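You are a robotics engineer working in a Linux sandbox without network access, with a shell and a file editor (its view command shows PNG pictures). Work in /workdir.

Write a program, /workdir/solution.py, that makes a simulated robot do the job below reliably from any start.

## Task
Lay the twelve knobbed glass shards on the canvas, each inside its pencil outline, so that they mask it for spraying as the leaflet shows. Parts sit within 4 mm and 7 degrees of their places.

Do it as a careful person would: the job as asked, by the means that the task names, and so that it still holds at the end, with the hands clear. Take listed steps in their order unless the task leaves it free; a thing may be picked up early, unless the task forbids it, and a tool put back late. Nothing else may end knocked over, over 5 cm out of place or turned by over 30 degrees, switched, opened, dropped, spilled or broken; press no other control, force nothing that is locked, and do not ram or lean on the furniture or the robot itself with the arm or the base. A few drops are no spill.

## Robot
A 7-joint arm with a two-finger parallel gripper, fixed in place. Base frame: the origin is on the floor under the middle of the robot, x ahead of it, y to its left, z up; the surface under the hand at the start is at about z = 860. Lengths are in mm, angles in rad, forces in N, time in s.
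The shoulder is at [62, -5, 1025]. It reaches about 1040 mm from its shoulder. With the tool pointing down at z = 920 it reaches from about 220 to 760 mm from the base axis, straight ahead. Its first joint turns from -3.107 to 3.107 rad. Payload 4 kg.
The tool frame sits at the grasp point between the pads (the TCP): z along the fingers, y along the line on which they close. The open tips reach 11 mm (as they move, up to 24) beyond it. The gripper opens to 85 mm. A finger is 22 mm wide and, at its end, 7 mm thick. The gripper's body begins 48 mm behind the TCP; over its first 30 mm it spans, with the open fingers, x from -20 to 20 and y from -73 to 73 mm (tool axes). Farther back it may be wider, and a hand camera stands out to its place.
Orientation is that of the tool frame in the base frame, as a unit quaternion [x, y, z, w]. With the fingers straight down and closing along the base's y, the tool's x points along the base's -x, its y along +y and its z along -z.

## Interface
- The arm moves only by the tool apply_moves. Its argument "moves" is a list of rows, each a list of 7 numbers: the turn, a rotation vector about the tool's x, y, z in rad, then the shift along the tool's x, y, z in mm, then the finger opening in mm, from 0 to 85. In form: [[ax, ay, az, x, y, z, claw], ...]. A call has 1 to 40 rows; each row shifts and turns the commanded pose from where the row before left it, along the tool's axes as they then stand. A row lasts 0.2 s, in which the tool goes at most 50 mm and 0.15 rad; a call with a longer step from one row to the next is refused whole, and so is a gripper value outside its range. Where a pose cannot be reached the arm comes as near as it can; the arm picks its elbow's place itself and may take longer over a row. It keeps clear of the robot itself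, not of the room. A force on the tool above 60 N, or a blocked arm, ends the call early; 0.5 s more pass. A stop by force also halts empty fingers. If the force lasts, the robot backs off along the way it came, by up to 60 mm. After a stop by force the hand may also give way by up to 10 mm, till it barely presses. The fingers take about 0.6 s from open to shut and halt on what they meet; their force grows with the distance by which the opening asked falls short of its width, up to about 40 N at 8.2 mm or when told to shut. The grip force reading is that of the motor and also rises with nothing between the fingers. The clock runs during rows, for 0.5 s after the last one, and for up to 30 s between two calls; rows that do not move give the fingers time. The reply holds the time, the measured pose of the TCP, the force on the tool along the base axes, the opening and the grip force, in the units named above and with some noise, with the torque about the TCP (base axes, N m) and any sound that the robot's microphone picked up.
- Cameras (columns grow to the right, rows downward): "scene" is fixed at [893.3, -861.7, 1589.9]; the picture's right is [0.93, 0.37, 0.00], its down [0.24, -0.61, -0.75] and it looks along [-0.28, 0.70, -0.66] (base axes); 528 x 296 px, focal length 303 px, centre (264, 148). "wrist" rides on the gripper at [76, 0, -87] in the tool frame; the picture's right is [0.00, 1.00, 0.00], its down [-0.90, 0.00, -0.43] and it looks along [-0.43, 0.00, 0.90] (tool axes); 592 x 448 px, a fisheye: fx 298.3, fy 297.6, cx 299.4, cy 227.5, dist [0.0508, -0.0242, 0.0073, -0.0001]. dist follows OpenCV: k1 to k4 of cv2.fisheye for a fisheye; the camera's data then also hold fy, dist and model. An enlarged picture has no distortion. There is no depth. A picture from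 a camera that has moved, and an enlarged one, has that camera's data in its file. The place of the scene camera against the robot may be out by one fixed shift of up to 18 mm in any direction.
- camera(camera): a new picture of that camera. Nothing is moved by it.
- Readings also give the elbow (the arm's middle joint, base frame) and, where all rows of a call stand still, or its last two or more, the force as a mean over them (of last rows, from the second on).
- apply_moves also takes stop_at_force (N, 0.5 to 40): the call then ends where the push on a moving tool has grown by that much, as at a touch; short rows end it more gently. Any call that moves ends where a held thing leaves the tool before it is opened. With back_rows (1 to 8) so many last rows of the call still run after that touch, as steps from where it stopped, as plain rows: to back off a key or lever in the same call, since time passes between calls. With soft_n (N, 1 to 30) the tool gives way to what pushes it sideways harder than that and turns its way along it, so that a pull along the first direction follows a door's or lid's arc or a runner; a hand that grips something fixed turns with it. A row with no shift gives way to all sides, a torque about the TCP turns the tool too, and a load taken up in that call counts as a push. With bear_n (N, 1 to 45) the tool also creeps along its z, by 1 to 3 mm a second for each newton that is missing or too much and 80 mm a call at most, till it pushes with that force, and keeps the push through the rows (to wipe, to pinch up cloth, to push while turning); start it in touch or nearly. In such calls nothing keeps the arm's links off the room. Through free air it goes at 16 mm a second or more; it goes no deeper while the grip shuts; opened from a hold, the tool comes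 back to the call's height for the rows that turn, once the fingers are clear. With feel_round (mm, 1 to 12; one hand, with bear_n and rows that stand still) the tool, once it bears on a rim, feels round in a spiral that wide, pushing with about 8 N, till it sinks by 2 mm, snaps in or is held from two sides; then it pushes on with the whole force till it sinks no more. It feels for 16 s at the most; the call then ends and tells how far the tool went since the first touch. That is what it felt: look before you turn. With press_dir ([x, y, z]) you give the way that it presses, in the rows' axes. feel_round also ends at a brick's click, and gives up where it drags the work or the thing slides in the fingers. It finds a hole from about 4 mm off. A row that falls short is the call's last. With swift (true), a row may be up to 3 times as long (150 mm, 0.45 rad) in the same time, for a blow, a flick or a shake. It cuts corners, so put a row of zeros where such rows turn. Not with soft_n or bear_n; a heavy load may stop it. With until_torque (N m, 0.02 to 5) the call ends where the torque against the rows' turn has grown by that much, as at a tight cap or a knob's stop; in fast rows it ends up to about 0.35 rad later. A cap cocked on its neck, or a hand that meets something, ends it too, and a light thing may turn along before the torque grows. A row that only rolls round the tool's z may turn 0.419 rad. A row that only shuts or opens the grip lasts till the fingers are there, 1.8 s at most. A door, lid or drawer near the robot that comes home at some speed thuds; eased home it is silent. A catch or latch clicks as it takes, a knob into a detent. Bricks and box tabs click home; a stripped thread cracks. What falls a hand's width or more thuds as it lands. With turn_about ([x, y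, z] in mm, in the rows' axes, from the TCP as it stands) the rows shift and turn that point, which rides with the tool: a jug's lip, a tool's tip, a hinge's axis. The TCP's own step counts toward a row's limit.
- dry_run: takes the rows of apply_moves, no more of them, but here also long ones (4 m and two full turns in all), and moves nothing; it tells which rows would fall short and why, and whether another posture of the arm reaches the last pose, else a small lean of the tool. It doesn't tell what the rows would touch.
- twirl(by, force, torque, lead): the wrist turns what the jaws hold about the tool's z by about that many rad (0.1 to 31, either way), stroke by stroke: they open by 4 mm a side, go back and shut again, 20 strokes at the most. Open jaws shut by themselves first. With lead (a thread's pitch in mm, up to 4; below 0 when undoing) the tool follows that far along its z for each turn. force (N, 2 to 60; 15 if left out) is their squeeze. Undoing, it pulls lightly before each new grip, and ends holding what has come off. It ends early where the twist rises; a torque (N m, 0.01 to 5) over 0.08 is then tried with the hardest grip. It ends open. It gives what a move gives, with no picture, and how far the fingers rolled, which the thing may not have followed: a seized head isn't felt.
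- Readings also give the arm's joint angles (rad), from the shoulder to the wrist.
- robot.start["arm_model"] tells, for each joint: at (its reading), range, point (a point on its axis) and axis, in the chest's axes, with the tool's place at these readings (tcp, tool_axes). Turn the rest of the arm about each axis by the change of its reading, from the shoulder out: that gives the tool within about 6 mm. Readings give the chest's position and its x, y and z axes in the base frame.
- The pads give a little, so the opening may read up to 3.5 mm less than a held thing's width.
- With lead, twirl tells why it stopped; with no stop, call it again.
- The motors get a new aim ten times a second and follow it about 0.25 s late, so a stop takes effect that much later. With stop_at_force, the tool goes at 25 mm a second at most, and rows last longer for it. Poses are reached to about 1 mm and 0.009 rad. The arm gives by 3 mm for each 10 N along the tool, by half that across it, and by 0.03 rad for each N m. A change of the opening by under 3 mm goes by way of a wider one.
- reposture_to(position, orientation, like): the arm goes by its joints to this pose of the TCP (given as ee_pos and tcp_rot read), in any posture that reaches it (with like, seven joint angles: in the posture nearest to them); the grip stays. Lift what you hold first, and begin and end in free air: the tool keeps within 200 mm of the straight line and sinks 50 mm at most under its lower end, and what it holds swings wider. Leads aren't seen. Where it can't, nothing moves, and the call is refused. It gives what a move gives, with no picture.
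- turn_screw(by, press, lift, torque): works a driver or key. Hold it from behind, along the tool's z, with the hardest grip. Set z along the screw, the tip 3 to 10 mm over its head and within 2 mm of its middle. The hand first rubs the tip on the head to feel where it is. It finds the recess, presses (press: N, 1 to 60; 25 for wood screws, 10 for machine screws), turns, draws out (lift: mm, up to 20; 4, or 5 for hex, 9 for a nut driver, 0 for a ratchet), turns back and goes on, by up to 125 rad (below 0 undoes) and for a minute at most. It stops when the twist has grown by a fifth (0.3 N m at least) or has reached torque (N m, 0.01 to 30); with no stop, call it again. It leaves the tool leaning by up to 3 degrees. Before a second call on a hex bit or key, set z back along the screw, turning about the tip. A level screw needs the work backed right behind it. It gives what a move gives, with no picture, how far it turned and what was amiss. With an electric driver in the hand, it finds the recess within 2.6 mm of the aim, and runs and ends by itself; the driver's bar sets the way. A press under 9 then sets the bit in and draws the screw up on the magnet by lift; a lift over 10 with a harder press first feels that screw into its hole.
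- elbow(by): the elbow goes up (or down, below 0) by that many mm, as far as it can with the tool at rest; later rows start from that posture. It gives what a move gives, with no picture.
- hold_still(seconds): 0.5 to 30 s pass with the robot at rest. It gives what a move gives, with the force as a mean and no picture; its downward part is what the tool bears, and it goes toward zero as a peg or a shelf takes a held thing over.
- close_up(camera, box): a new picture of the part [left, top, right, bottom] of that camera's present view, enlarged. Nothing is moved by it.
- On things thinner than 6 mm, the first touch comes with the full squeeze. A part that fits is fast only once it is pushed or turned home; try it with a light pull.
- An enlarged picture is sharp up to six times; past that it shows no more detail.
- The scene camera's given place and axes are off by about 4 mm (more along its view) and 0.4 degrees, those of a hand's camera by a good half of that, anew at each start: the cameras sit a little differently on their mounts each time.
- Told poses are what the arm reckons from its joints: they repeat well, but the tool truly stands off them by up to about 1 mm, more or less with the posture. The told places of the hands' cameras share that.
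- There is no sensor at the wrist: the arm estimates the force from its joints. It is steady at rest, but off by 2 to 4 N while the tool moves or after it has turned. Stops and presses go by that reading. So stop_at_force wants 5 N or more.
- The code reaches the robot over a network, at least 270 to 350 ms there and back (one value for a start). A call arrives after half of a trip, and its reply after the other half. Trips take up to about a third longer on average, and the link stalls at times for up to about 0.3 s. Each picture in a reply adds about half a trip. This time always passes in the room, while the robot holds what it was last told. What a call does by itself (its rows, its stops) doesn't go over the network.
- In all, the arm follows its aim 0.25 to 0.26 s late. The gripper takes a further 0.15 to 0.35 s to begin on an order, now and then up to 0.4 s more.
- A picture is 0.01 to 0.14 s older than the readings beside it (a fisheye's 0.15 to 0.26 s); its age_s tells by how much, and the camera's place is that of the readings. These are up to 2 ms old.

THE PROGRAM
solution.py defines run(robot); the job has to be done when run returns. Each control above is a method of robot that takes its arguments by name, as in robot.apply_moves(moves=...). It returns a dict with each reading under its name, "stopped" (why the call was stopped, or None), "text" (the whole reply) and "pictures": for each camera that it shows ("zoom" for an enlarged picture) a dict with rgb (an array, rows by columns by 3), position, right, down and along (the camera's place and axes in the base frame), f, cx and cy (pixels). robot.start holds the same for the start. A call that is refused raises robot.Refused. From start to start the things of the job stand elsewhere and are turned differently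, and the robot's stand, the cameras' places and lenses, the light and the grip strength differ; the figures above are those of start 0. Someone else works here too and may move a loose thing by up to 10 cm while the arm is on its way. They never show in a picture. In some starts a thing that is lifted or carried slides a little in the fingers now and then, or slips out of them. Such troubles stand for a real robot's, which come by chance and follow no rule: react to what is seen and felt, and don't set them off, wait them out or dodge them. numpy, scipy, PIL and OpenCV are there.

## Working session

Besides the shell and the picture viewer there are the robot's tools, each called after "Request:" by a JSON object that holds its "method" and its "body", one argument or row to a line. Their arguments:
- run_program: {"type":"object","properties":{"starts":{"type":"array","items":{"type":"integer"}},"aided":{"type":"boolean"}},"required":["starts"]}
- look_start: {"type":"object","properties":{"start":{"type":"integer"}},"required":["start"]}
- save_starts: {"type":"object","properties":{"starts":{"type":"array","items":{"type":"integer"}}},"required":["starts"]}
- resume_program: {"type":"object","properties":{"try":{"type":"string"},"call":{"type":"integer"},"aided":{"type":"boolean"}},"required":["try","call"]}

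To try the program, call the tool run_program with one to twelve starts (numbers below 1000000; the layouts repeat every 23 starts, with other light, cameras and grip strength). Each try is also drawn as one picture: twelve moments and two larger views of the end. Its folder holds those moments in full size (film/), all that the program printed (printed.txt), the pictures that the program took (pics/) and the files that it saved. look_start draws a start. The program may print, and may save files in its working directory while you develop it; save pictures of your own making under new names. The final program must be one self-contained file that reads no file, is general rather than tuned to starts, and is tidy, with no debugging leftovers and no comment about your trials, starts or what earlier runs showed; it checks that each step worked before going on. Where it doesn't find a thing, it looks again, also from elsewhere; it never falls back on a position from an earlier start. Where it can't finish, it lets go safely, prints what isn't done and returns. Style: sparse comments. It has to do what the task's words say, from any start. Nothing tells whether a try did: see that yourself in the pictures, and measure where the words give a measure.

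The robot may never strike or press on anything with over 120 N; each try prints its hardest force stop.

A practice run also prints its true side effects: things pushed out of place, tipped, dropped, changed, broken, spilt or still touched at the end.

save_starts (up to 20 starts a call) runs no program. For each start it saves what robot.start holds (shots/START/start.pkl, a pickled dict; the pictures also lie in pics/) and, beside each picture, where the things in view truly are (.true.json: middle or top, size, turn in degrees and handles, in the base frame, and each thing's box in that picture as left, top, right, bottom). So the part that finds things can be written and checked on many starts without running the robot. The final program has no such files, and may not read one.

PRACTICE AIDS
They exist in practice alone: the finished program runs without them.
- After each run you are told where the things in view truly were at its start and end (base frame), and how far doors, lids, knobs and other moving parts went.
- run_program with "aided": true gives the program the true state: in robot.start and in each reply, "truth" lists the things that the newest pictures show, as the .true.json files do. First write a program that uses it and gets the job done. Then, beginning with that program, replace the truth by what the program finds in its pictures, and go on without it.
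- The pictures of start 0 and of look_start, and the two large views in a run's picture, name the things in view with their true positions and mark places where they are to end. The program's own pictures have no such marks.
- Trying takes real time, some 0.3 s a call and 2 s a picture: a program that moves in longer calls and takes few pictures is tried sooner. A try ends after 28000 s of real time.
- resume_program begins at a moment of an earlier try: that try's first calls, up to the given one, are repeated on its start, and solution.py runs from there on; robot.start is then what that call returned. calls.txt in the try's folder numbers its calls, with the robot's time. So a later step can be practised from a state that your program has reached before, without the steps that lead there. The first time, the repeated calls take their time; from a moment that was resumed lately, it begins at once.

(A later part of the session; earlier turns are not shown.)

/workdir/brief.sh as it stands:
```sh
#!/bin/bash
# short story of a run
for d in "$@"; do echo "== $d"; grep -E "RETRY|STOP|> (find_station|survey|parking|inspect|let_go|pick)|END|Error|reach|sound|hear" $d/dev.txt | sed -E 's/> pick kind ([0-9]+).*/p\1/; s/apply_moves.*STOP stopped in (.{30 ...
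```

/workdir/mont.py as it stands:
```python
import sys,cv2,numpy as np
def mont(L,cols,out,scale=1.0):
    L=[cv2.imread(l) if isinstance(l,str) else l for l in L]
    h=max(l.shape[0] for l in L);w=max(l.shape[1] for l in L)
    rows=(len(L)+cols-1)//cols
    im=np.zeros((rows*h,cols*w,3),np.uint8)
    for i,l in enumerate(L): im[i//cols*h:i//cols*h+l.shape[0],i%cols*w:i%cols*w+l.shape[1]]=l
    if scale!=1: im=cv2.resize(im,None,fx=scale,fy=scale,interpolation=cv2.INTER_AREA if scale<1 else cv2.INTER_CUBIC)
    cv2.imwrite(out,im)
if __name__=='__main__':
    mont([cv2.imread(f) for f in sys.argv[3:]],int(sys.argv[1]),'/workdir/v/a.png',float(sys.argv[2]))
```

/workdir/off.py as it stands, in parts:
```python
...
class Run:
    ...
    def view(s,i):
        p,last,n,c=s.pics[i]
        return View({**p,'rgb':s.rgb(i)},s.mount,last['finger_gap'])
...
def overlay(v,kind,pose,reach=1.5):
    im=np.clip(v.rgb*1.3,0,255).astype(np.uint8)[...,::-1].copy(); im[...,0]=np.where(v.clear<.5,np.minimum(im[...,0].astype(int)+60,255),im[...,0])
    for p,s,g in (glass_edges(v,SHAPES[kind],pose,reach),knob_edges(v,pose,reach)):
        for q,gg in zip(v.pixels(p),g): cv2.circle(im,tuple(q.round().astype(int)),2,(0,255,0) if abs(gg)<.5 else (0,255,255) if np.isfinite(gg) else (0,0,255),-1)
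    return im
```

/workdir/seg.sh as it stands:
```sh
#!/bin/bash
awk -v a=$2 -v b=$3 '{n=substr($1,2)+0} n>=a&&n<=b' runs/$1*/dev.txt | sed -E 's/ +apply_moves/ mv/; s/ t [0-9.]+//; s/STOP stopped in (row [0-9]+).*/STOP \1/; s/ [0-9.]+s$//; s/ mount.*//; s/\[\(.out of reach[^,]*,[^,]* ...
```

View /workdir/runs/010_start1001/film.png

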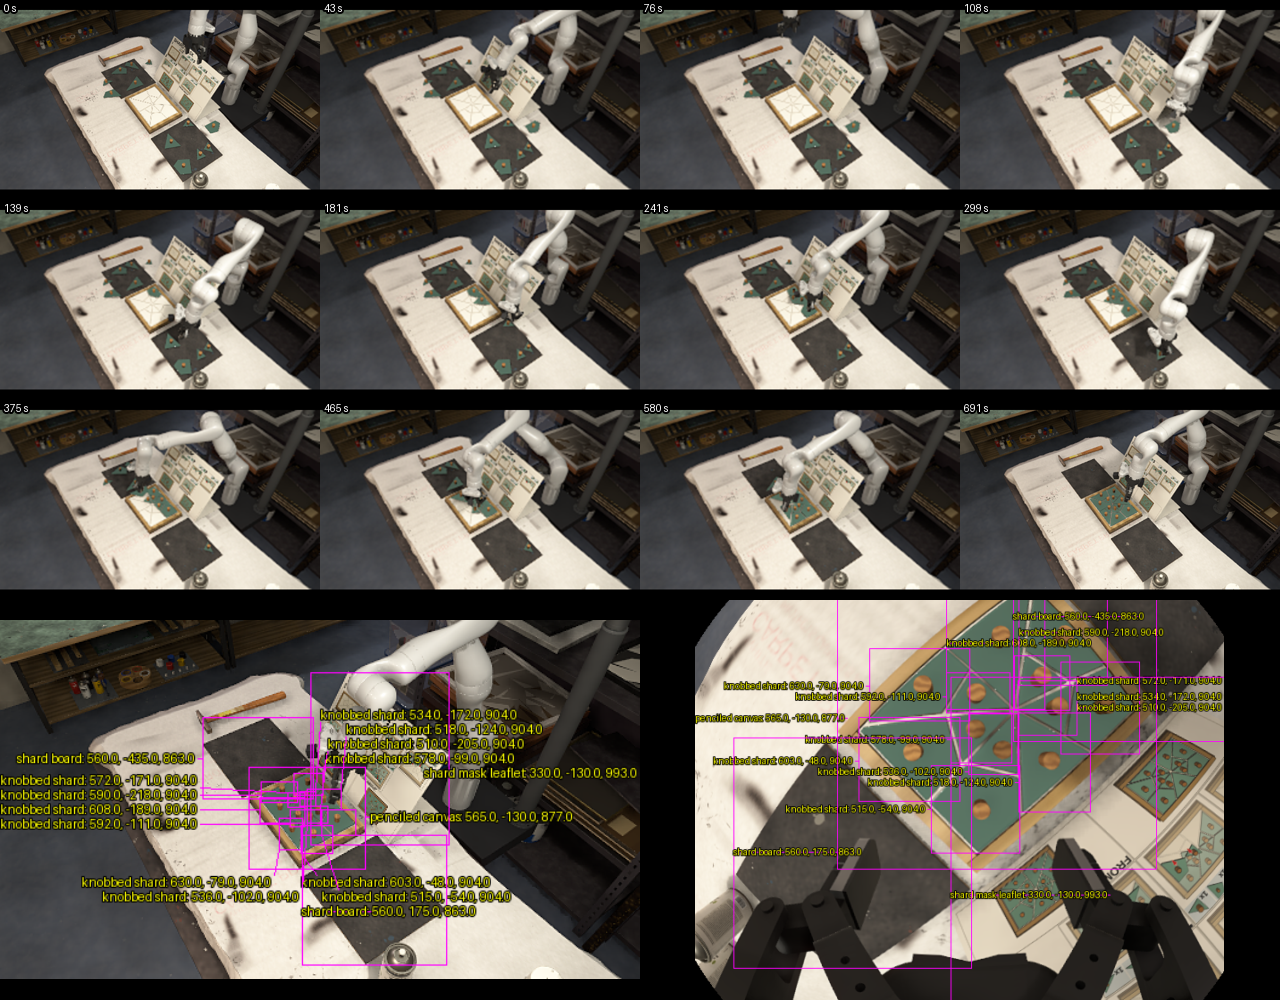

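```bash
cd /workdir && ./brief.sh runs/010* | cut -c1-900; echo; grep -h "fit_held" runs/009*/dev.txt runs/010*/dev.txt | sed -E 's/.*s=([0-9.]+) moved ([0-9.]+) ([0-9.]+).*/\1 \2 \3/' | python3 -c "
import sys,numpy as np
a=np.loadtxt(sys.stdin);print(len(a));print(np.percentile(a,[0,1,5,50,95,99,100],axis=0))"; grep "fit_held" runs/009*/dev.txt runs/010*/dev.txt | awk '{for(i=1;i<=NF;i++){if($i=="moved"){m=$(i+1);d=$(i+2)}; if($i~/^s=/){s=substr($i,3)}}; if(m>1.8||d>3||s+0<0.55)print}' | cut -c1-170
```

```text
== runs/010_start1001
[2]find_station [25]survey 0 [33]e [43]p0 [62]p1 [81]p2 [100]p3 [125]p4 [144]p5 [163]parking kind 6 [ 714.7 -361.8  867.8] tilt 5.9 yaw 151.5 [165]p6 [182]p6 [201]e [203]parking kind 7 [ 696.7 -467.9  868.1] tilt 9.4 yaw -98.1 [205]p7 [213]e [223]p7 [240]p7 [259]p8 [278]p9 [297]p10 [322]p10 [341]p11 [362]inspect [366]END [(0, 0.5), (1, 1.0), (2, 1.6), (3, 0.9), (4, 0.8), (5, 0.3), (6, 0.8), (7, 590.0), (8, 0.5), (9, 2.0), (10, 1.7), (11, 0.5)] 
least arm: 2
== runs/010_start2002
[2]find_station [25]survey 0 [33]e [43]p0 [62]p1 [81]p2 [100]p3 [102]e [105]e [107]e [109]e [112]e [114]e [129]p4 [148]p5 [167]p6 [171]e [188]p7 [191]e [193]e [214]p7 [233]p8 [252]p9 [271]p10 [290]p10 [312]p11 [314]e [316]RETRY pick the shard is not where it was [316]RETRY advance the shard is not where it was [316]let_go [325]p11 [343]inspect [347]inspect [351]END [(0, 0.5), (1, 0.7), (2, 0.9), (3, 1.4), (4, 1.5), (5, 1.3), (6, 0.3), (7, 0.4), (8, 1.9), (9, 1.5), (10, 0.4), (11, 0.3)] 
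least arm: 17
== runs/010_start3003
[2]find_station [25]survey 0 [33]e [43]p0 [66]p1 [93]p2 [112]p3 [129]p4 [131]e [134]e [149]p5 [168]p6 [187]p7 [204]p7 [223]p8 [242]p9 [261]p9 [280]p10 [302]p11 [317]inspect [321]END [(0, 0.8), (1, 1.6), (2, 0.7), (3, 0.4), (4, 0.6), (5, 1.0), (6, 1.1), (7, 1.2), (8, 0.3), (9, 1.4), (10, 0.3), (11, 0.5)] 
least arm: 22
== runs/010_start4004
[2]find_station [25]survey 0 [41]p0 [60]p1 [62]RETRY pick the shard is not where it was [62]RETRY advance the shard is not where it was [62]let_go [67]p1 [82]inspect [90]p2 [109]p3 [111]e [113]e [132]p4 [151]p5 [173]p6 [175]e [194]p7 [195]e [199]e [203]e [205]e [219]p8 [238]p9 [257]p10 [276]p11 [291]inspect [299]p5 [314]inspect [318]END [(0, 1.5), (1, 1.7), (2, 0.7), (3, 1.9), (4, 1.4), (5, 1.5), (6, 0.6), (7, 0.3), (8, 0.9), (9, 1.1), (10, 0.4), (11, 1.1)] 
least arm: -1
== runs/010_start49
[2]find_station [25]survey 0 [33]e [43]p0 [62]p1 [81]p2 [100]p3 [119]p4 [138]p5 [157]p6 [176]p7 [178]e [180]e [199]p8 [218]p9 [220]e [222]e [224]e [227]e [229]e [231]e [234]e [236]e [238]e [252]p10 [271]p11 [275]e [291]inspect [295]END [(0, 0.9), (1, 0.5), (2, 1.7), (3, 0.5), (4, 2.0), (5, 1.3), (6, 0.7), (7, 1.7), (8, 0.7), (9, 1.0), (10, 0.8), (11, 0.8)] 
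least arm: 14
== runs/010_start60
[2]find_station [25]survey 0 [33]e [43]p0 [62]p1 [81]p2 [100]p3 [119]p4 [141]p5 [160]p6 [179]p7 [181]e [184]e [186]e [203]p8 [222]p9 [226]e [243]p10 [262]p11 [264]e [279]inspect [287]inspect [291]END [(0, 0.3), (1, 1.4), (2, 1.4), (3, 0.5), (4, 0.3), (5, 1.3), (6, 0.7), (7, 1.3), (8, 0.8), (9, 1.2), (10, 0.6), (11, 0.6)] 
least arm: 12
== runs/010_start61
[2]find_station [25]survey 0 [33]e [43]p0 [62]p1 [81]p2 [100]p3 [119]p4 [138]p5 [155]p5 [174]p6 [193]p7 [195]e [197]e [214]p7 [233]p8 [252]p9 [254]e [256]e [275]p10 [286]e [297]p10 [316]p11 [331]inspect [339]p5 [354]inspect [358]END [(0, 0.9), (1, 0.2), (2, 0.3), (3, 0.1), (4, 0.2), (5, 0.2), (6, 0.5), (7, 0.7), (8, 0.3), (9, 0.7), (10, 0.7), (11, 0.4)] 
least arm: 10
== runs/010_start63
[2]find_station [25]survey 0 [41]p0 [60]p1 [79]p2 [98]p3 [100]e [102]e [105]e [107]e [109]e [112]e [114]e [116]e [118]e [133]p4 [156]p5 [175]p6 [194]p7 [196]e [198]e [201]e [218]p8 [235]p9 [254]p10 [271]p10 [290]p11 [308]inspect [312]END [(0, 0.6), (1, 0.5), (2, 1.2), (3, 0.3), (4, 0.7), (5, 1.3), (6, 1.0), (7, 1.8), (8, 0.6), (9, 1.2), (10, 0.5), (11, 1.2)] 
least arm: 10
== runs/010_start64
[2]find_station [25]survey 0 [41]p0 [60]p1 [62]RETRY pick the shard is not where it was [62]RETRY advance the shard is not where it was [62]let_go [71]p1 [86]inspect [94]p2 [113]p3 [132]p4 [151]p5 [170]p6 [189]e [191]e [193]parking kind 7 [ 734.2 -488.5  863.4] tilt 1.5 yaw -22.2 [195]p7 [202]e [214]p7 [233]p8 [258]p9 [277]p10 [296]p11 [311]inspect [315]END [(0, 1.0), (1, 1.6), (2, 1.6), (3, 0.3), (4, 1.2), (5, 0.8), (6, 1.0), (7, 0.9), (8, 0.8), (9, 1.1), (10, 0.2), (11, 0.5)] 
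least arm: 22
== runs/010_start65
[2]find_station [25]survey 0 [33]e [43]p0 [62]p1 [81]p2 [100]p3 [103]e [126]p4 [133]e [145]p5 [164]p6 [166]e [170]e [172]e [175]e [177]e [192]parking kind 7 [ 702.4 -470.3  867.8] tilt 13.0 yaw -102.0 [194]p7 [211]p7 [230]p8 [232]RETRY pick the shard is not where it was [232]RETRY advance the shard is not where it was [232]let_go [241]p8 [256]inspect [264]p9 [283]p10 [305]p11 [320]inspect [324]END [(0, 0.2), (1, 0.7), (2, 0.7), (3, 0.8), (4, 0.6), (5, 0.9), (6, 0.4), (7, 0.4), (8, 1.8), (9, 0.7), (10, 0.7), (11, 0.8)] 
least arm: 24
== runs/010_start66
[2]find_station [25]survey 0 [41]p0 [60]p1 [80]p2 [99]p3 [118]p4 [137]p5 [154]e [158]p6 [162]e [179]p7 [186]e [188]e [191]e [193]e [196]e [198]e [202]e [204]e [211]p8 [233]p9 [252]p10 [274]p11 [289]inspect [293]END [(0, 0.1), (1, 0.6), (2, 0.3), (3, 0.7), (4, 1.5), (5, 1.1), (6, 1.8), (7, 0.9), (8, 1.6), (9, 0.3), (10, 0.8), (11, 1.1)] 
least arm: 20
== runs/010_start67
[2]find_station [25]survey 0 [33]e [43]p0 [62]p1 [81]p2 [100]p3 [102]e [105]e [107]e [124]p4 [143]p5 [162]p6 [164]e [167]e [182]p6 [201]e [203]e [205]parking kind 7 [ 736.1 -494.1  864.5] tilt 0.2 yaw -110.5 [207]p7 [224]p7 [243]p8 [262]p9 [281]p10 [305]p11 [323]inspect [327]END [(0, 0.8), (1, 0.7), (2, 0.7), (3, 0.8), (4, 0.7), (5, 1.6), (6, 1.4), (7, 0.3), (8, 0.4), (9, 1.0), (10, 2.1), (11, 1.4)] 
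least arm: 21

982
[[ 0.36    0.      0.    ]
 [ 0.45    0.      0.    ]
 [ 0.54    0.1     0.    ]
 [ 0.71    0.3     0.2   ]
 [ 0.86    1.2     1.6   ]
 [ 0.8919  4.719  10.657 ]
 [ 0.93    6.7    12.5   ]]
runs/009_start46/dev.txt:[91] fit_held pics [34] kind 2 [ 536.6 -168.7  931.9] tilt 0.3 yaw 2.1 s=0.54 moved 0.3 2.0 1.3s
runs/009_start46/dev.txt:[222] fit_held pics [82] kind 8 [594.5 -40.  924.9] tilt 0.7 yaw 0.1 s=0.71 moved 5.2 0.4 1.5s
runs/009_start46/dev.txt:[224] fit_held pics [83] kind 8 [596.3 -40.8 903.1] tilt 0.3 yaw 0.2 s=0.49 moved 0.8 0.1 1.6s
runs/009_start47/dev.txt:[238] fit_held pics [76] kind 8 [596.8 -40.3 925.4] tilt 0.6 yaw 0.3 s=0.70 moved 4.7 0.5 1.2s
runs/009_start47/dev.txt:[240] fit_held pics [77] kind 8 [597.6 -40.9 903.2] tilt 0.3 yaw 1.1 s=0.51 moved 0.2 0.6 1.3s
runs/009_start47/dev.txt:[279] fit_held pics [91] kind 10 [630.6 -85.  927.4] tilt 11.9 yaw 0.5 s=0.61 moved 6.7 11.9 0.9s
runs/009_start48/dev.txt:[50] fit_held pics [21] kind 0 [ 505.9 -208.7  903.3] tilt 0.5 yaw -0.2 s=0.54 moved 0.5 0.6 1.6s
runs/009_start48/dev.txt:[251] fit_held pics [93] kind 8 [595.3 -39.3 903.1] tilt 0.7 yaw 0.4 s=0.50 moved 1.1 0.2 1.4s
runs/009_start50/dev.txt:[111] fit_held pics [42] kind 2 [ 536.2 -168.   902.8] tilt 0.2 yaw 1.8 s=0.50 moved 0.5 1.9 1.5s
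runs/009_start50/dev.txt:[128] fit_held pics [48] kind 3 [510.7 -47.6 931.2] tilt 0.1 yaw 0.4 s=0.52 moved 0.8 0.5 1.4s
runs/009_start50/dev.txt:[193] fit_held pics [71] kind 6 [ 582.5 -223.8  895.9] tilt 0.3 yaw -0.7 s=0.53 moved 0.6 0.7 1.5s
runs/009_start50/dev.txt:[213] fit_held pics [77] kind 7 [571.2 -95.8 932.4] tilt 0.2 yaw 1.4 s=0.47 moved 0.1 1.7 0.8s
runs/009_start50/dev.txt:[234] fit_held pics [85] kind 8 [592.  -38.6 902.5] tilt 12.3 yaw 2.7 s=0.64 moved 4.3 12.5 1.2s
runs/009_start50/dev.txt:[236] fit_held pics [86] kind 8 [599.9 -41.7 898.3] tilt 10.4 yaw -3.7 s=0.72 moved 3.1 11.0 1.4s
runs/009_start50/dev.txt:[277] fit_held pics [101] kind 10 [633.1 -88.1 896.3] tilt 0.1 yaw 0.2 s=0.44 moved 0.1 0.3 1.1s
runs/009_start51/dev.txt:[133] fit_held pics [50] kind 4 [ 567.2 -175.1  903.7] tilt 0.5 yaw 0.0 s=0.52 moved 0.1 0.1 1.1s
runs/009_start52/dev.txt:[143] fit_held pics [51] kind 4 [ 563.8 -176.2  891.3] tilt 0.3 yaw 0.9 s=0.70 moved 6.2 0.8 1.2s
runs/009_start52/dev.txt:[146] fit_held pics [52] kind 4 [ 566.3 -175.9  891. ] tilt 11.4 yaw 4.0 s=0.71 moved 4.8 11.9 1.1s
runs/009_start52/dev.txt:[202] fit_held pics [71] kind 6 [ 584.5 -224.4  902.9] tilt 0.3 yaw 0.1 s=0.49 moved 0.6 0.1 1.5s
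runs/009_start52/dev.txt:[224] fit_held pics [78] kind 7 [571.5 -96.  932.8] tilt 0.4 yaw 0.7 s=0.50 moved 0.4 0.6 1.0s
runs/009_start53/dev.txt:[151] fit_held pics [51] kind 4 [ 568.  -176.3  903.3] tilt 0.1 yaw 0.7 s=0.53 moved 0.5 0.7 1.3s
runs/009_start54/dev.txt:[48] fit_held pics [20] kind 0 [ 505.9 -109.9  931.9] tilt 0.1 yaw 2.0 s=0.54 moved 0.5 1.7 1.7s
runs/009_start54/dev.txt:[231] fit_held pics [85] kind 9 [595.8 -18.2 902.6] tilt 0.3 yaw -1.2 s=0.54 moved 0.2 1.3 0.9s
runs/009_start55/dev.txt:[190] fit_held pics [63] kind 4 [ 567.9 -174.6  896.7] tilt 0.2 yaw 1.8 s=0.36 moved 0.1 1.9 1.1s
runs/009_start55/dev.txt:[228] fit_held pics [76] kind 6 [ 584.5 -222.7  902.1] tilt 0.1 yaw -0.2 s=0.50 moved 1.0 0.5 1.4s
runs/009_start55/dev.txt:[266] fit_held pics [89] kind 8 [595.6 -38.7 925.8] tilt 1.1 yaw -0.1 s=0.70 moved 4.6 0.9 1.2s
runs/009_start55/dev.txt:[268] fit_held pics [90] kind 8 [597.4 -38.9 902.6] tilt 0.3 yaw 1.1 s=0.50 moved 0.5 0.8 1.2s
runs/009_start56/dev.txt:[160] fit_held pics [57] kind 5 [541.5   1.6 903. ] tilt 0.3 yaw -0.9 s=0.51 moved 0.7 0.5 1.5s
runs/009_start59/dev.txt:[49] fit_held pics [20] kind 0 [ 504.9 -210.4  933.2] tilt 1.4 yaw 1.4 s=0.76 moved 2.0 1.9 1.5s
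runs/009_start59/dev.txt:[128] fit_held pics [51] kind 3 [514.  -49.  903.7] tilt 0.2 yaw 0.4 s=0.54 moved 0.1 0.3 1.5s
runs/009_start59/dev.txt:[213] fit_held pics [78] kind 6 [ 584.7 -224.8  903.1] tilt 0.4 yaw 0.0 s=0.52 moved 0.4 0.1 1.5s
runs/009_start59/dev.txt:[230] fit_held pics [84] kind 7 [569.3 -95.1 932.7] tilt 0.2 yaw 7.1 s=0.56 moved 2.0 6.8 1.0s
runs/009_start59/dev.txt:[249] fit_held pics [91] kind 8 [598.2 -41.2 933.3] tilt 0.4 yaw -0.7 s=0.50 moved 0.5 0.3 1.3s
runs/009_start59/dev.txt:[282] fit_held pics [100] kind 9 [ 593.9 -118.7  896.4] tilt 0.4 yaw 0.9 s=0.40 moved 0.2 1.2 0.8s
runs/009_start59/dev.txt:[299] fit_held pics [106] kind 10 [634.3 -89.5 903.1] tilt 0.4 yaw 0.6 s=0.46 moved 1.0 0.4 1.5s
runs/009_start59/dev.txt:[318] fit_held pics [113] kind 11 [ 621.9 -174.8  903.5] tilt 0.2 yaw 0.1 s=0.45 moved 0.2 0.2 1.7s
runs/009_start62/dev.txt:[195] fit_held pics [70] kind 7 [571.3 -95.7 903.8] tilt 0.3 yaw -1.7 s=0.54 moved 0.6 1.6 1.5s
runs/009_start62/dev.txt:[250] fit_held pics [90] kind 10 [632.9 -87.3 932.6] tilt 0.6 yaw -1.4 s=0.60 moved 1.9 1.2 1.1s
runs/010_start1001/dev.txt:[117] fit_held pics [45] kind 3 [513.7 -48.1 896.5] tilt 0.4 yaw -0.1 s=0.43 moved 0.3 0.2 1.9s
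runs/010_start1001/dev.txt:[191] fit_held pics [72] kind 6 [ 585.  -222.8  904. ] tilt 2.2 yaw -3.9 s=0.72 moved 1.3 4.3 1.7s
runs/010_start1001/dev.txt:[230] fit_held pics [85] kind 7 [572.7 -97.1 932. ] tilt 0.1 yaw -2.4 s=0.54 moved 2.9 2.1 1.3s
runs/010_start1001/dev.txt:[304] fit_held pics [112] kind 10 [632.3 -86.3 934.5] tilt 0.5 yaw -1.3 s=0.50 moved 3.5 1.3 1.3s
runs/010_start1001/dev.txt:[306] fit_held pics [113] kind 10 [632.5 -85.5 904.3] tilt 11.4 yaw 1.0 s=0.69 moved 3.4 11.1 1.4s
runs/010_start1001/dev.txt:[308] fit_held pics [114] kind 10 [632.7 -84.6 894. ] tilt 0.6 yaw 0.9 s=0.73 moved 6.3 1.0 1.5s
runs/010_start1001/dev.txt:[311] fit_held pics [115] kind 10 [635.2 -88.2 896. ] tilt 10.8 yaw 4.4 s=0.70 moved 1.3 11.6 1.6s
runs/010_start1001/dev.txt:[314] fit_held pics [116] kind 10 [635.8 -87.8 899.2] tilt 0.5 yaw -1.8 s=0.48 moved 0.6 2.0 1.7s
runs/010_start1001/dev.txt:[350] fit_held pics [129] kind 11 [ 623.4 -173.5  903.4] tilt 0.1 yaw -0.8 s=0.44 moved 1.0 0.5 1.7s
runs/010_start2002/dev.txt:[178] fit_held pics [63] kind 6 [ 584.8 -223.2  902.5] tilt 0.2 yaw -0.3 s=0.42 moved 0.1 0.3 1.1s
runs/010_start2002/dev.txt:[198] fit_held pics [69] kind 7 [572.6 -95.3 930.8] tilt 0.2 yaw 2.0 s=0.49 moved 0.6 1.6 1.4s
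runs/010_start2002/dev.txt:[202] fit_held pics [71] kind 7 [572.7 -96.8 890.6] tilt 9.7 yaw 0.2 s=0.64 moved 5.6 9.6 0.9s
runs/010_start2002/dev.txt:[240] fit_held pics [84] kind 8 [596.3 -40.5 934.5] tilt 10.3 yaw -0.8 s=0.74 moved 0.8 10.6 1.8s
runs/010_start2002/dev.txt:[261] fit_held pics [92] kind 9 [ 595.5 -118.3  903.5] tilt 0.3 yaw -0.4 s=0.50 moved 0.4 0.8 1.1s
runs/010_start2002/dev.txt:[263] fit_held pics [93] kind 9 [ 595.2 -118.6  895.7] tilt 0.4 yaw 2.2 s=0.50 moved 0.1 2.0 1.4s
runs/010_start2002/dev.txt:[280] fit_held pics [99] kind 10 [635.2 -89.  902.5] tilt 11.2 yaw 2.5 s=0.69 moved 1.0 11.0 1.6s
runs/010_start3003/dev.txt:[139] fit_held pics [52] kind 4 [ 568.2 -176.8  932.3] tilt 0.1 yaw 1.3 s=0.52 moved 0.0 1.0 1.2s
runs/010_start3003/dev.txt:[143] fit_held pics [54] kind 4 [ 568.3 -177.5  896.6] tilt 0.3 yaw 0.3 s=0.51 moved 0.7 0.2 1.2s
runs/010_start3003/dev.txt:[249] fit_held pics [92] kind 9 [ 595.2 -119.3  931.5] tilt 0.1 yaw 1.4 s=0.46 moved 0.2 1.2 1.4s
runs/010_start3003/dev.txt:[251] fit_held pics [93] kind 9 [ 595.5 -119.6  902.9] tilt 11.8 yaw 0.4 s=0.67 moved 0.3 11.6 1.2s
runs/010_start4004/dev.txt:[139] fit_held pics [53] kind 4 [ 567.4 -174.9  932.2] tilt 0.3 yaw -1.6 s=0.49 moved 0.8 1.7 1.4s
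runs/010_start4004/dev.txt:[186] fit_held pics [70] kind 6 [ 584.4 -223.1  896. ] tilt 0.4 yaw 0.3 s=0.54 moved 0.8 0.1 1.5s
runs/010_start4004/dev.txt:[266] fit_held pics [97] kind 10 [633.4 -87.6 902.6] tilt 0.2 yaw 0.1 s=0.51 moved 0.2 0.4 1.5s
runs/010_start49/dev.txt:[128] fit_held pics [49] kind 4 [ 569.3 -174.2  904.7] tilt 0.4 yaw 0.4 s=0.49 moved 0.1 0.5 1.6s
runs/010_start49/dev.txt:[130] fit_held pics [50] kind 4 [ 569.  -174.6  896.7] tilt 0.4 yaw 1.0 s=0.53 moved 0.3 0.5 1.6s
runs/010_start60/dev.txt:[52] fit_held pics [21] kind 0 [ 506.6 -210.6  902.5] tilt 0.2 yaw 0.2 s=0.52 moved 0.0 0.5 2.6s
runs/010_start60/dev.txt:[210] fit_held pics [77] kind 8 [600.6 -40.2 930.6] tilt 0.2 yaw -0.7 s=0.54 moved 0.4 0.3 1.2s
runs/010_start61/dev.txt:[181] fit_held pics [68] kind 6 [ 587.1 -223.1  931.8] tilt 0.2 yaw -0.2 s=0.54 moved 1.4 0.2 1.5s
runs/010_start61/dev.txt:[204] fit_held pics [75] kind 7 [574.6 -95.5 926. ] tilt 10.8 yaw -0.7 s=0.75 moved 5.1 10.9 1.5s
runs/010_start61/dev.txt:[282] fit_held pics [102] kind 10 [633.6 -84.7 927.4] tilt 11.5 yaw 0.6 s=0.72 moved 6.0 11.8 1.4s
runs/010_start63/dev.txt:[144] fit_held pics [50] kind 4 [ 568.4 -125.9  896.6] tilt 0.3 yaw 2.0 s=0.42 moved 0.2 1.7 1.2s
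runs/010_start63/dev.txt:[167] fit_held pics [59] kind 5 [541.9 -50.6 895.4] tilt 0.3 yaw -0.4 s=0.45 moved 0.4 0.4 1.5s
runs/010_start63/dev.txt:[263] fit_held pics [92] kind 10 [633.2 -35.9 898.3] tilt 0.5 yaw -0.2 s=0.72 moved 5.8 0.1 1.1s
runs/010_start63/dev.txt:[265] fit_held pics [93] kind 10 [635.  -38.9 896.4] tilt 0.0 yaw 0.2 s=0.49 moved 0.9 0.1 1.5s
runs/010_start64/dev.txt:[105] fit_held pics [43] kind 2 [ 538.8 -166.7  897. ] tilt 0.4 yaw 0.9 s=0.54 moved 0.0 0.8 1.5s
runs/010_start65/dev.txt:[248] fit_held pics [89] kind 8 [599.4 -40.  926.2] tilt 0.5 yaw 0.2 s=0.70 moved 5.3 0.5 1.8s
runs/010_start65/dev.txt:[292] fit_held pics [106] kind 10 [635.5 -87.5 903.3] tilt 0.3 yaw -0.1 s=0.54 moved 0.4 0.3 1.6s
runs/010_start66/dev.txt:[218] fit_held pics [76] kind 8 [598.1 -40.2 930.7] tilt 0.2 yaw -0.6 s=0.50 moved 0.3 0.3 1.8s
runs/010_start66/dev.txt:[222] fit_held pics [78] kind 8 [595.8 -41.  895.2] tilt 0.4 yaw 0.6 s=0.53 moved 0.5 0.3 1.9s
runs/010_start66/dev.txt:[261] fit_held pics [92] kind 10 [633.2 -88.4 903. ] tilt 0.4 yaw 0.7 s=0.41 moved 0.0 0.6 1.6s
runs/010_start67/dev.txt:[112] fit_held pics [41] kind 3 [514.3 -45.2 933.1] tilt 0.2 yaw 0.7 s=0.50 moved 0.3 0.9 1.9s
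runs/010_start67/dev.txt:[172] fit_held pics [62] kind 6 [ 586.6 -222.5  931.7] tilt 0.3 yaw -0.7 s=0.59 moved 2.3 0.4 1.5s
runs/010_start67/dev.txt:[174] fit_held pics [63] kind 6 [ 584.7 -221.9  903.8] tilt 0.2 yaw -0.1 s=0.49 moved 0.4 0.1 1.3s
runs/010_start67/dev.txt:[235] fit_held pics [84] kind 7 [572.8 -93.7 896.1] tilt 0.2 yaw -1.0 s=0.51 moved 0.1 0.9 1.1s
runs/010_start67/dev.txt:[288] fit_held pics [103] kind 10 [632.5 -84.8 933.1] tilt 0.4 yaw -1.4 s=0.50 moved 1.8 1.3 1.4s
runs/010_start67/dev.txt:[295] fit_held pics [106] kind 10 [633.8 -86.5 896.4] tilt 0.4 yaw 1.5 s=0.36 moved 0.3 1.5 1.3s
runs/010_start67/dev.txt:[312] fit_held pics [112] kind 11 [ 621.8 -173.4  931.9] tilt 0.1 yaw 4.2 s=0.67 moved 0.7 4.4 0.0s
runs/010_start67/dev.txt:[316] fit_held pics [114] kind 11 [ 624.4 -173.5  898.3] tilt 0.6 yaw -0.0 s=0.68 moved 3.2 0.8 1.3s
```

```bash
cd /workdir && for s in 1001 4004 61 63 60; do echo == $s; grep -nE "arm (-?[0-9]|1[0-2]) " runs/010_start$s/dev.txt | cut -c1-220; grep -E "find_leaflet" runs/010_start$s/dev.txt; done
```

```text
== 1001
425:[313]    apply_moves 9 t 600.8 [644.3, -100.0, 928.7] F [-0.3, 0.6, 5.6] gap 16.3 arm 2 dz -7 j [-0.35, 0.96, -0.35, 0.76, 0.14, 1.63, -0.84]  
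427:[315]    apply_moves 2 t 605.0 [644.5, -100.9, 927.9] F [1.0, -1.5, -0.9] gap 22.9 arm 2 dz -7 j [-0.35, 0.97, -0.35, 0.76, 0.14, 1.62, -0.84]  
428:[316]    apply_moves 5 t 606.9 [643.3, -101.8, 955.4] F [0.0, -1.1, -0.2] gap 22.9 arm 7 dz -6 j [-0.35, 0.95, -0.35, 0.71, 0.13, 1.69, -0.84]  
[12] find_leaflet pics [0, 1, 2, 3, 4] [ 430.8 -131.2  860. ] tilt 0.0 yaw 0.0 2.4s
== 4004
267:[196]    apply_moves 4 t 384.3 [709.8, -487.4, 923.6] F [-0.9, 0.2, 0.2] gap 29.9 arm 6 dz -3 j [-0.39, 0.95, 0.24, 1.01, 0.41, 0.62, -0.7]  
269:[198]    apply_moves 6 t 387.1 [704.3, -487.0, 897.9] F [0.8, -0.7, 1.2] gap 29.9 arm 1 dz -4 j [-0.38, 0.97, 0.27, 1.06, 0.42, 0.55, -0.75]  
270:[199]    elbow 0 t 388.2 [704.2, -487.2, 898.2] F [0.8, -0.3, 1.2] gap 29.9 arm 1 dz -4 j [-0.38, 0.97, 0.27, 1.06, 0.42, 0.55, -0.75]  [('out of reach, approached as far as the arm can', 'row 1')]
271:[200]    apply_moves 2 t 389.5 [705.0, -486.3, 894.4] F [-0.6, -0.2, -0.3] gap 29.9 arm -1 dz -3 j [-0.38, 0.98, 0.27, 1.06, 0.42, 0.55, -0.75]  
272:[201]    apply_moves 2 t 391.1 [704.8, -486.4, 894.4] F [-0.8, -0.4, -0.3] gap 16.7 arm -1 dz -3 j [-0.37, 0.98, 0.27, 1.06, 0.42, 0.55, -0.75]  
273:[202]    apply_moves 5 t 393.1 [705.0, -486.9, 936.2] F [-0.9, -0.2, -2.3] gap 16.7 arm 12 dz -2 j [-0.39, 0.93, 0.24, 1.02, 0.4, 0.63, -0.7]  
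275:[203]    elbow 0 t 394.3 [705.0, -486.9, 935.9] F [-0.9, 0.0, -2.2] gap 16.7 arm 12 dz -2 j [-0.39, 0.93, 0.24, 1.02, 0.4, 0.63, -0.7]  [('out of reach, approached as far as the arm can', 'row 1')]
[12] find_leaflet pics [0, 1, 2, 3, 4] [ 432.5 -127.3  860. ] tilt 0.0 yaw 0.0 2.9s
== 61
348:[257]    apply_moves 4 t 492.9 [701.0, 94.6, 927.1] F [-2.1, 0.3, -0.9] gap 30.0 arm 12 dz -1 j [-0.07, 0.89, -0.11, 0.92, -0.3, 1.31, 1.18]  
350:[259]    apply_moves 8 t 495.9 [695.9, 95.6, 897.5] F [0.5, 0.2, 0.8] gap 30.0 arm 10 dz -1 j [-0.08, 0.9, -0.11, 1.0, -0.3, 1.22, 1.2]  
351:[260]    apply_moves 2 t 497.5 [695.8, 95.6, 897.3] F [0.8, 0.1, 0.6] gap 16.4 arm 10 dz -1 j [-0.08, 0.9, -0.11, 1.0, -0.3, 1.22, 1.2]  
[12] find_leaflet pics [0, 1, 2, 3, 4] [ 430.8 -127.4  860. ] tilt 0.0 yaw 0.0 2.6s
== 63
141:[108]    apply_moves 4 t 222.2 [693.8, 286.6, 900.6] F [2.4, 0.7, -1.4] gap 29.9 arm 12 dz -5 j [0.19, 0.91, -0.27, 1.0, -0.05, 1.03, 0.6]  
142:[109]    elbow 0 t 223.3 [693.8, 286.7, 900.8] F [1.8, 0.9, -1.2] gap 29.9 arm 12 dz -5 j [0.19, 0.91, -0.27, 1.0, -0.05, 1.03, 0.6]  [('out of reach, approached as far as the arm can', 'row 1')]
143:[110]    apply_moves 2 t 224.5 [693.6, 287.2, 898.0] F [-0.7, -0.7, 1.3] gap 29.9 arm 11 dz -4 j [0.2, 0.92, -0.27, 0.98, -0.05, 1.04, 0.6]  
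144:[111]    apply_moves 2 t 226.1 [693.6, 287.2, 898.3] F [-2.0, -0.1, 1.0] gap 16.6 arm 10 dz -5 j [0.19, 0.92, -0.28, 0.98, -0.06, 1.04, 0.6]  
145:[112]    elbow 0 t 227.2 [693.7, 287.2, 898.3] F [-2.0, -0.2, 0.7] gap 16.6 arm 10 dz -5 j [0.19, 0.92, -0.28, 0.98, -0.06, 1.04, 0.6]  [('out of reach, approached as far as the arm can', 'row 1')]
[12] find_leaflet pics [0, 1, 2, 3, 4] [434.4 -76.9 860. ] tilt 0.0 yaw 0.0 2.6s
== 60
258:[196]    apply_moves 2 t 363.1 [577.8, -83.7, 922.7] F [-0.2, 0.6, 0.1] gap 22.8 arm 12 dz -1 j [0.29, 0.9, 0.2, 1.15, 0.51, 1.53, -2.21]  
[12] find_leaflet pics [0, 1, 2, 3, 4] [ 434.6 -125.3  860. ] tilt 0.0 yaw 1.1 2.6s
```

```bash
cd /workdir && cat > t1.py <<'E'
from off import *
ims=[]
for name,pic in (('009_start46',82),('009_start47',91),('010_start1001',113),('010_start61',75),('010_start61',102),('010_start2002',84)):
    r=Run(name)
    for n,ids,a,res in r.fits:
        if n=='fit_held' and ids==[pic]:
            v=r.view(pic)
            ims+= [overlay(v,a[0],a[1]),overlay(v,a[0],res[0])]
mont(ims,4,'v/a.png',0.8)
E
python3 t1.py
```

```text
(no output)
```

View /workdir/v/a.png

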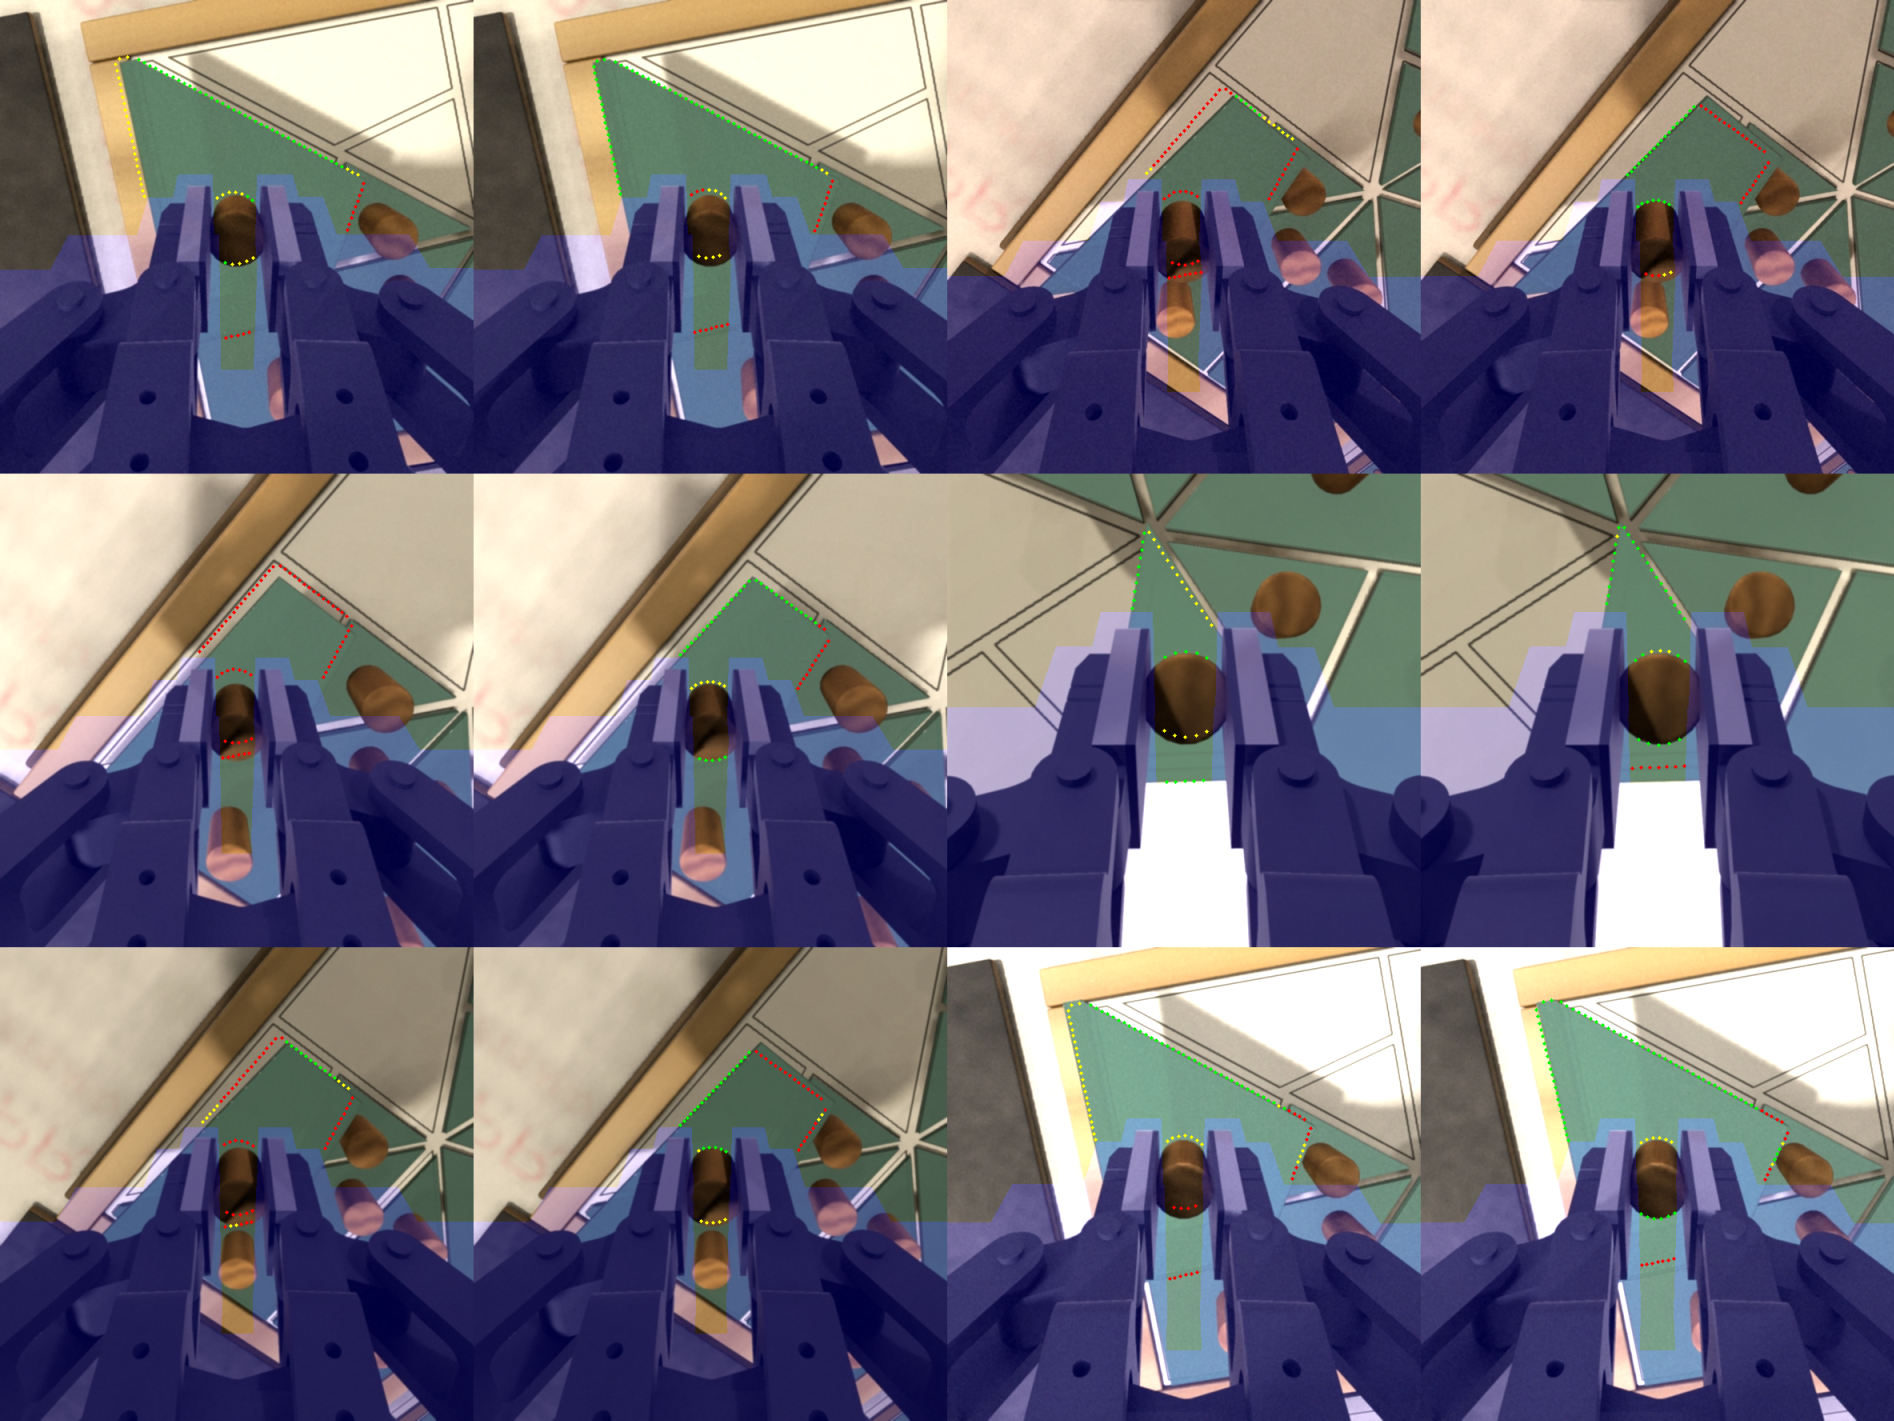

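```bash
cd /workdir && ./seg.sh 010_start1001 297 322 j; ./seg.sh 010_start4004 192 203 j
```

```text
[297] identify pics [109, 110] [(10, 0.72, '[ 486.4 -519.7  869.9] tilt 0.9 yaw 36.6'), (5, 0.29, '')]
[297] > plan kind 10 [ 486.4 -519.7  869.9] tilt 0.9 yaw 36.6
[297] plan -> pitch 0.15 goal [634.6 -88.  896.4] tilt 0.0 yaw 0.1
[297] > pick kind 10 [ 486.4 -519.7  869.9] tilt 0.9 yaw 36.6
[298] mv 6 [485.5, -518.8, 927.9] F [0.0, 0.9, 0.0] gap 29.6 arm 88 dz -14 j [-1.1, 0.94, -0.5, 0.84, 0.34, 1.32, 0.51]  
[299] fit_shard pics [111] kind 10 [ 486.3 -519.7  869.9] tilt 0.9 yaw 36.6 s=0.70 moved 0.1
[300] mv 8 [484.0, -519.7, 897.4] F [0.1, -0.6, 0.3] gap 29.6 arm 85 dz -15 j [-1.11, 0.96, -0.49, 0.9, 0.35, 1.24, 0.5]  
[301] mv 2 [484.1, -519.8, 898.5] F [-0.2, -1.3, 1.3] gap 16.3 arm 88 dz -15 j [-1.11, 0.96, -0.5, 0.91, 0.35, 1.22, 0.5]  
[302] mv 5 [484.1, -519.7, 934.5] F [-0.3, 0.1, -0.2] gap 16.3 arm 91 dz -14 j [-1.1, 0.93, -0.5, 0.84, 0.33, 1.31, 0.51]  
[302] > put
[303] mv 20 [632.9, -87.7, 963.1] F [-0.3, -0.8, 0.6] gap 16.3 arm 69 dz -4 j [-0.26, 0.65, -0.29, 1.25, 0.31, 1.18, -0.95]  
[304] fit_held pics [112] kind 10 [632.3 -86.3 934.5] tilt 0.5 yaw -1.3 s=0.50 moved 3.5 1.3
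[305] mv 6 [632.9, -86.5, 932.3] F [0.1, -1.1, 1.1] gap 16.3 arm 64 dz -5 j [-0.26, 0.68, -0.31, 1.31, 0.36, 1.1, -1.0]  
[306] fit_held pics [113] kind 10 [632.5 -85.5 904.3] tilt 11.4 yaw 1.0 s=0.69 moved 3.4 11.1
[307] mv 10 [638.9, -93.0, 926.3] F [-1.1, 0.0, 3.7] gap 16.3 arm 39 dz -8 j [-0.33, 0.8, -0.35, 1.08, 0.24, 1.33, -0.86]  
[308] fit_held pics [114] kind 10 [632.7 -84.6 894. ] tilt 0.6 yaw 0.9 s=0.73 moved 6.3 1.0
[309] mv 2 [638.9, -93.3, 929.0] F [1.3, -0.5, 0.0] gap 16.3 arm 39 dz -8 j [-0.33, 0.81, -0.35, 1.07, 0.23, 1.34, -0.86]  
[310] mv 9 [640.6, -96.3, 927.8] F [-1.8, -0.6, -0.5] gap 16.3 arm 36 dz -8 j [-0.34, 0.82, -0.35, 1.05, 0.23, 1.35, -0.86]  
[311] fit_held pics [115] kind 10 [635.2 -88.2 896. ] tilt 10.8 yaw 4.4 s=0.70 moved 1.3 11.6
[312] mv 2 [640.4, -96.1, 934.3] F [-2.3, 0.9, 0.3] gap 16.3 arm 38 dz -8 j [-0.33, 0.81, -0.35, 1.04, 0.23, 1.37, -0.85]  
[313] mv 9 [644.3, -100.0, 928.7] F [-0.3, 0.6, 5.6] gap 16.3 arm 2 dz -7 j [-0.35, 0.96, -0.35, 0.76, 0.14, 1.63, -0.84]  
[314] fit_held pics [116] kind 10 [635.8 -87.8 899.2] tilt 0.5 yaw -1.8 s=0.48 moved 0.6 2.0
[315] mv 2 [644.5, -100.9, 927.9] F [1.0, -1.5, -0.9] gap 22.9 arm 2 dz -7 j [-0.35, 0.97, -0.35, 0.76, 0.14, 1.62, -0.84]  
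[316] mv 5 [643.3, -101.8, 955.4] F [0.0, -1.1, -0.2] gap 22.9 arm 7 dz -6 j [-0.35, 0.95, -0.35, 0.71, 0.13, 1.69, -0.84]  
[316] > examine kind 10 [635.5 -87.3 896.4] tilt 0.0 yaw 0.1
[317] mv 7 [598.4, -53.1, 995.2] F [1.0, 0.2, -1.1] gap 30.0 arm 98 dz -4 j [-0.22, 0.5, -0.33, 1.42, 0.35, 1.12, -0.95]  
[319] mv 6 [625.2, -79.8, 1006.2] F [0.3, -0.1, -1.1] gap 30.0 arm 34 dz -8 j [-0.32, 0.83, -0.37, 0.79, 0.16, 1.7, -0.69]  
[320] identify pics [117, 118] [(10, 0.76, '[639.5 -93.8 896.6] tilt 3.8 yaw -9.1'), (7, 0.25, '')]
[320] fit_canvas pics [118] [ 565.8 -129.9  892.5] tilt 0.0 yaw 0.1 s=0.93
[320] > advance 10
[320] > examine kind 10 [639.5 -93.8 896.6] tilt 3.8 yaw -9.1
[321] mv 8 [593.5, -71.5, 995.2] F [0.7, -0.6, -0.2] gap 29.6 arm 106 dz -6 j [-0.37, 0.48, -0.44, 1.47, 0.34, 1.06, -0.61]  
[322] fit_shard pics [119] kind 10 [639.8 -93.9 896.6] tilt 3.8 yaw -9.1 s=0.77 moved 0.3
[322] > plan kind 10 [639.8 -93.9 896.6] tilt 3.8 yaw -9.1
[322] plan -> pitch 0.00 goal [634.6 -88.  896.4] tilt 0.0 yaw 0.1
[322] > pick kind 10 [639.8 -93.9 896.6] tilt 3.8 yaw -9.1
[193] mv 17 [657.9, -425.5, 929.8] F [-1.2, -1.5, -1.1] gap 29.9 arm 35 dz -19 j [-0.15, 0.79, 0.61, 1.46, -0.29, 0.31, -0.25]  
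[194] identify pics [72, 73] [(7, 0.85, '[ 705.3 -496.4  867.1] tilt 11.1 yaw 34.7'), (2, 0.44, '')]
[194] > plan kind 7 [ 705.3 -496.4  867.1] tilt 11.1 yaw 34.7
[194] plan -> pitch 0.86 goal [572.7 -94.4 896.3] tilt 0.2 yaw 0.0
[194] > pick kind 7 [ 705.3 -496.4  867.1] tilt 11.1 yaw 34.7
[195]    elbow 0 [657.3, -425.9, 929.8] F [-0.1, -0.3, -0.5] gap 29.9 arm 51 dz -4 j [-0.33, 0.74, 0.28, 1.45, 0.42, 0.32, -0.83]  OOR 'row 1')]
[196] mv 4 [709.8, -487.4, 923.6] F [-0.9, 0.2, 0.2] gap 29.9 arm 6 dz -3 j [-0.39, 0.95, 0.24, 1.01, 0.41, 0.62, -0.7]  
[197] fit_shard pics [74] kind 7 [ 705.5 -496.7  867. ] tilt 11.0 yaw 34.5 s=0.83 moved 0.4
[198] mv 6 [704.3, -487.0, 897.9] F [0.8, -0.7, 1.2] gap 29.9 arm 1 dz -4 j [-0.38, 0.97, 0.27, 1.06, 0.42, 0.55, -0.75]  
[199]    elbow 0 [704.2, -487.2, 898.2] F [0.8, -0.3, 1.2] gap 29.9 arm 1 dz -4 j [-0.38, 0.97, 0.27, 1.06, 0.42, 0.55, -0.75]  OOR 'row 1')]
[200] mv 2 [705.0, -486.3, 894.4] F [-0.6, -0.2, -0.3] gap 29.9 arm -1 dz -3 j [-0.38, 0.98, 0.27, 1.06, 0.42, 0.55, -0.75]  
[201] mv 2 [704.8, -486.4, 894.4] F [-0.8, -0.4, -0.3] gap 16.7 arm -1 dz -3 j [-0.37, 0.98, 0.27, 1.06, 0.42, 0.55, -0.75]  
[202] mv 5 [705.0, -486.9, 936.2] F [-0.9, -0.2, -2.3] gap 16.7 arm 12 dz -2 j [-0.39, 0.93, 0.24, 1.02, 0.4, 0.63, -0.7]  
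[202] > put
[203]    elbow 0 [705.0, -486.9, 935.9] F [-0.9, 0.0, -2.2] gap 16.7 arm 12 dz -2 j [-0.39, 0.93, 0.24, 1.02, 0.4, 0.63, -0.7]  OOR 'row 1')]
```

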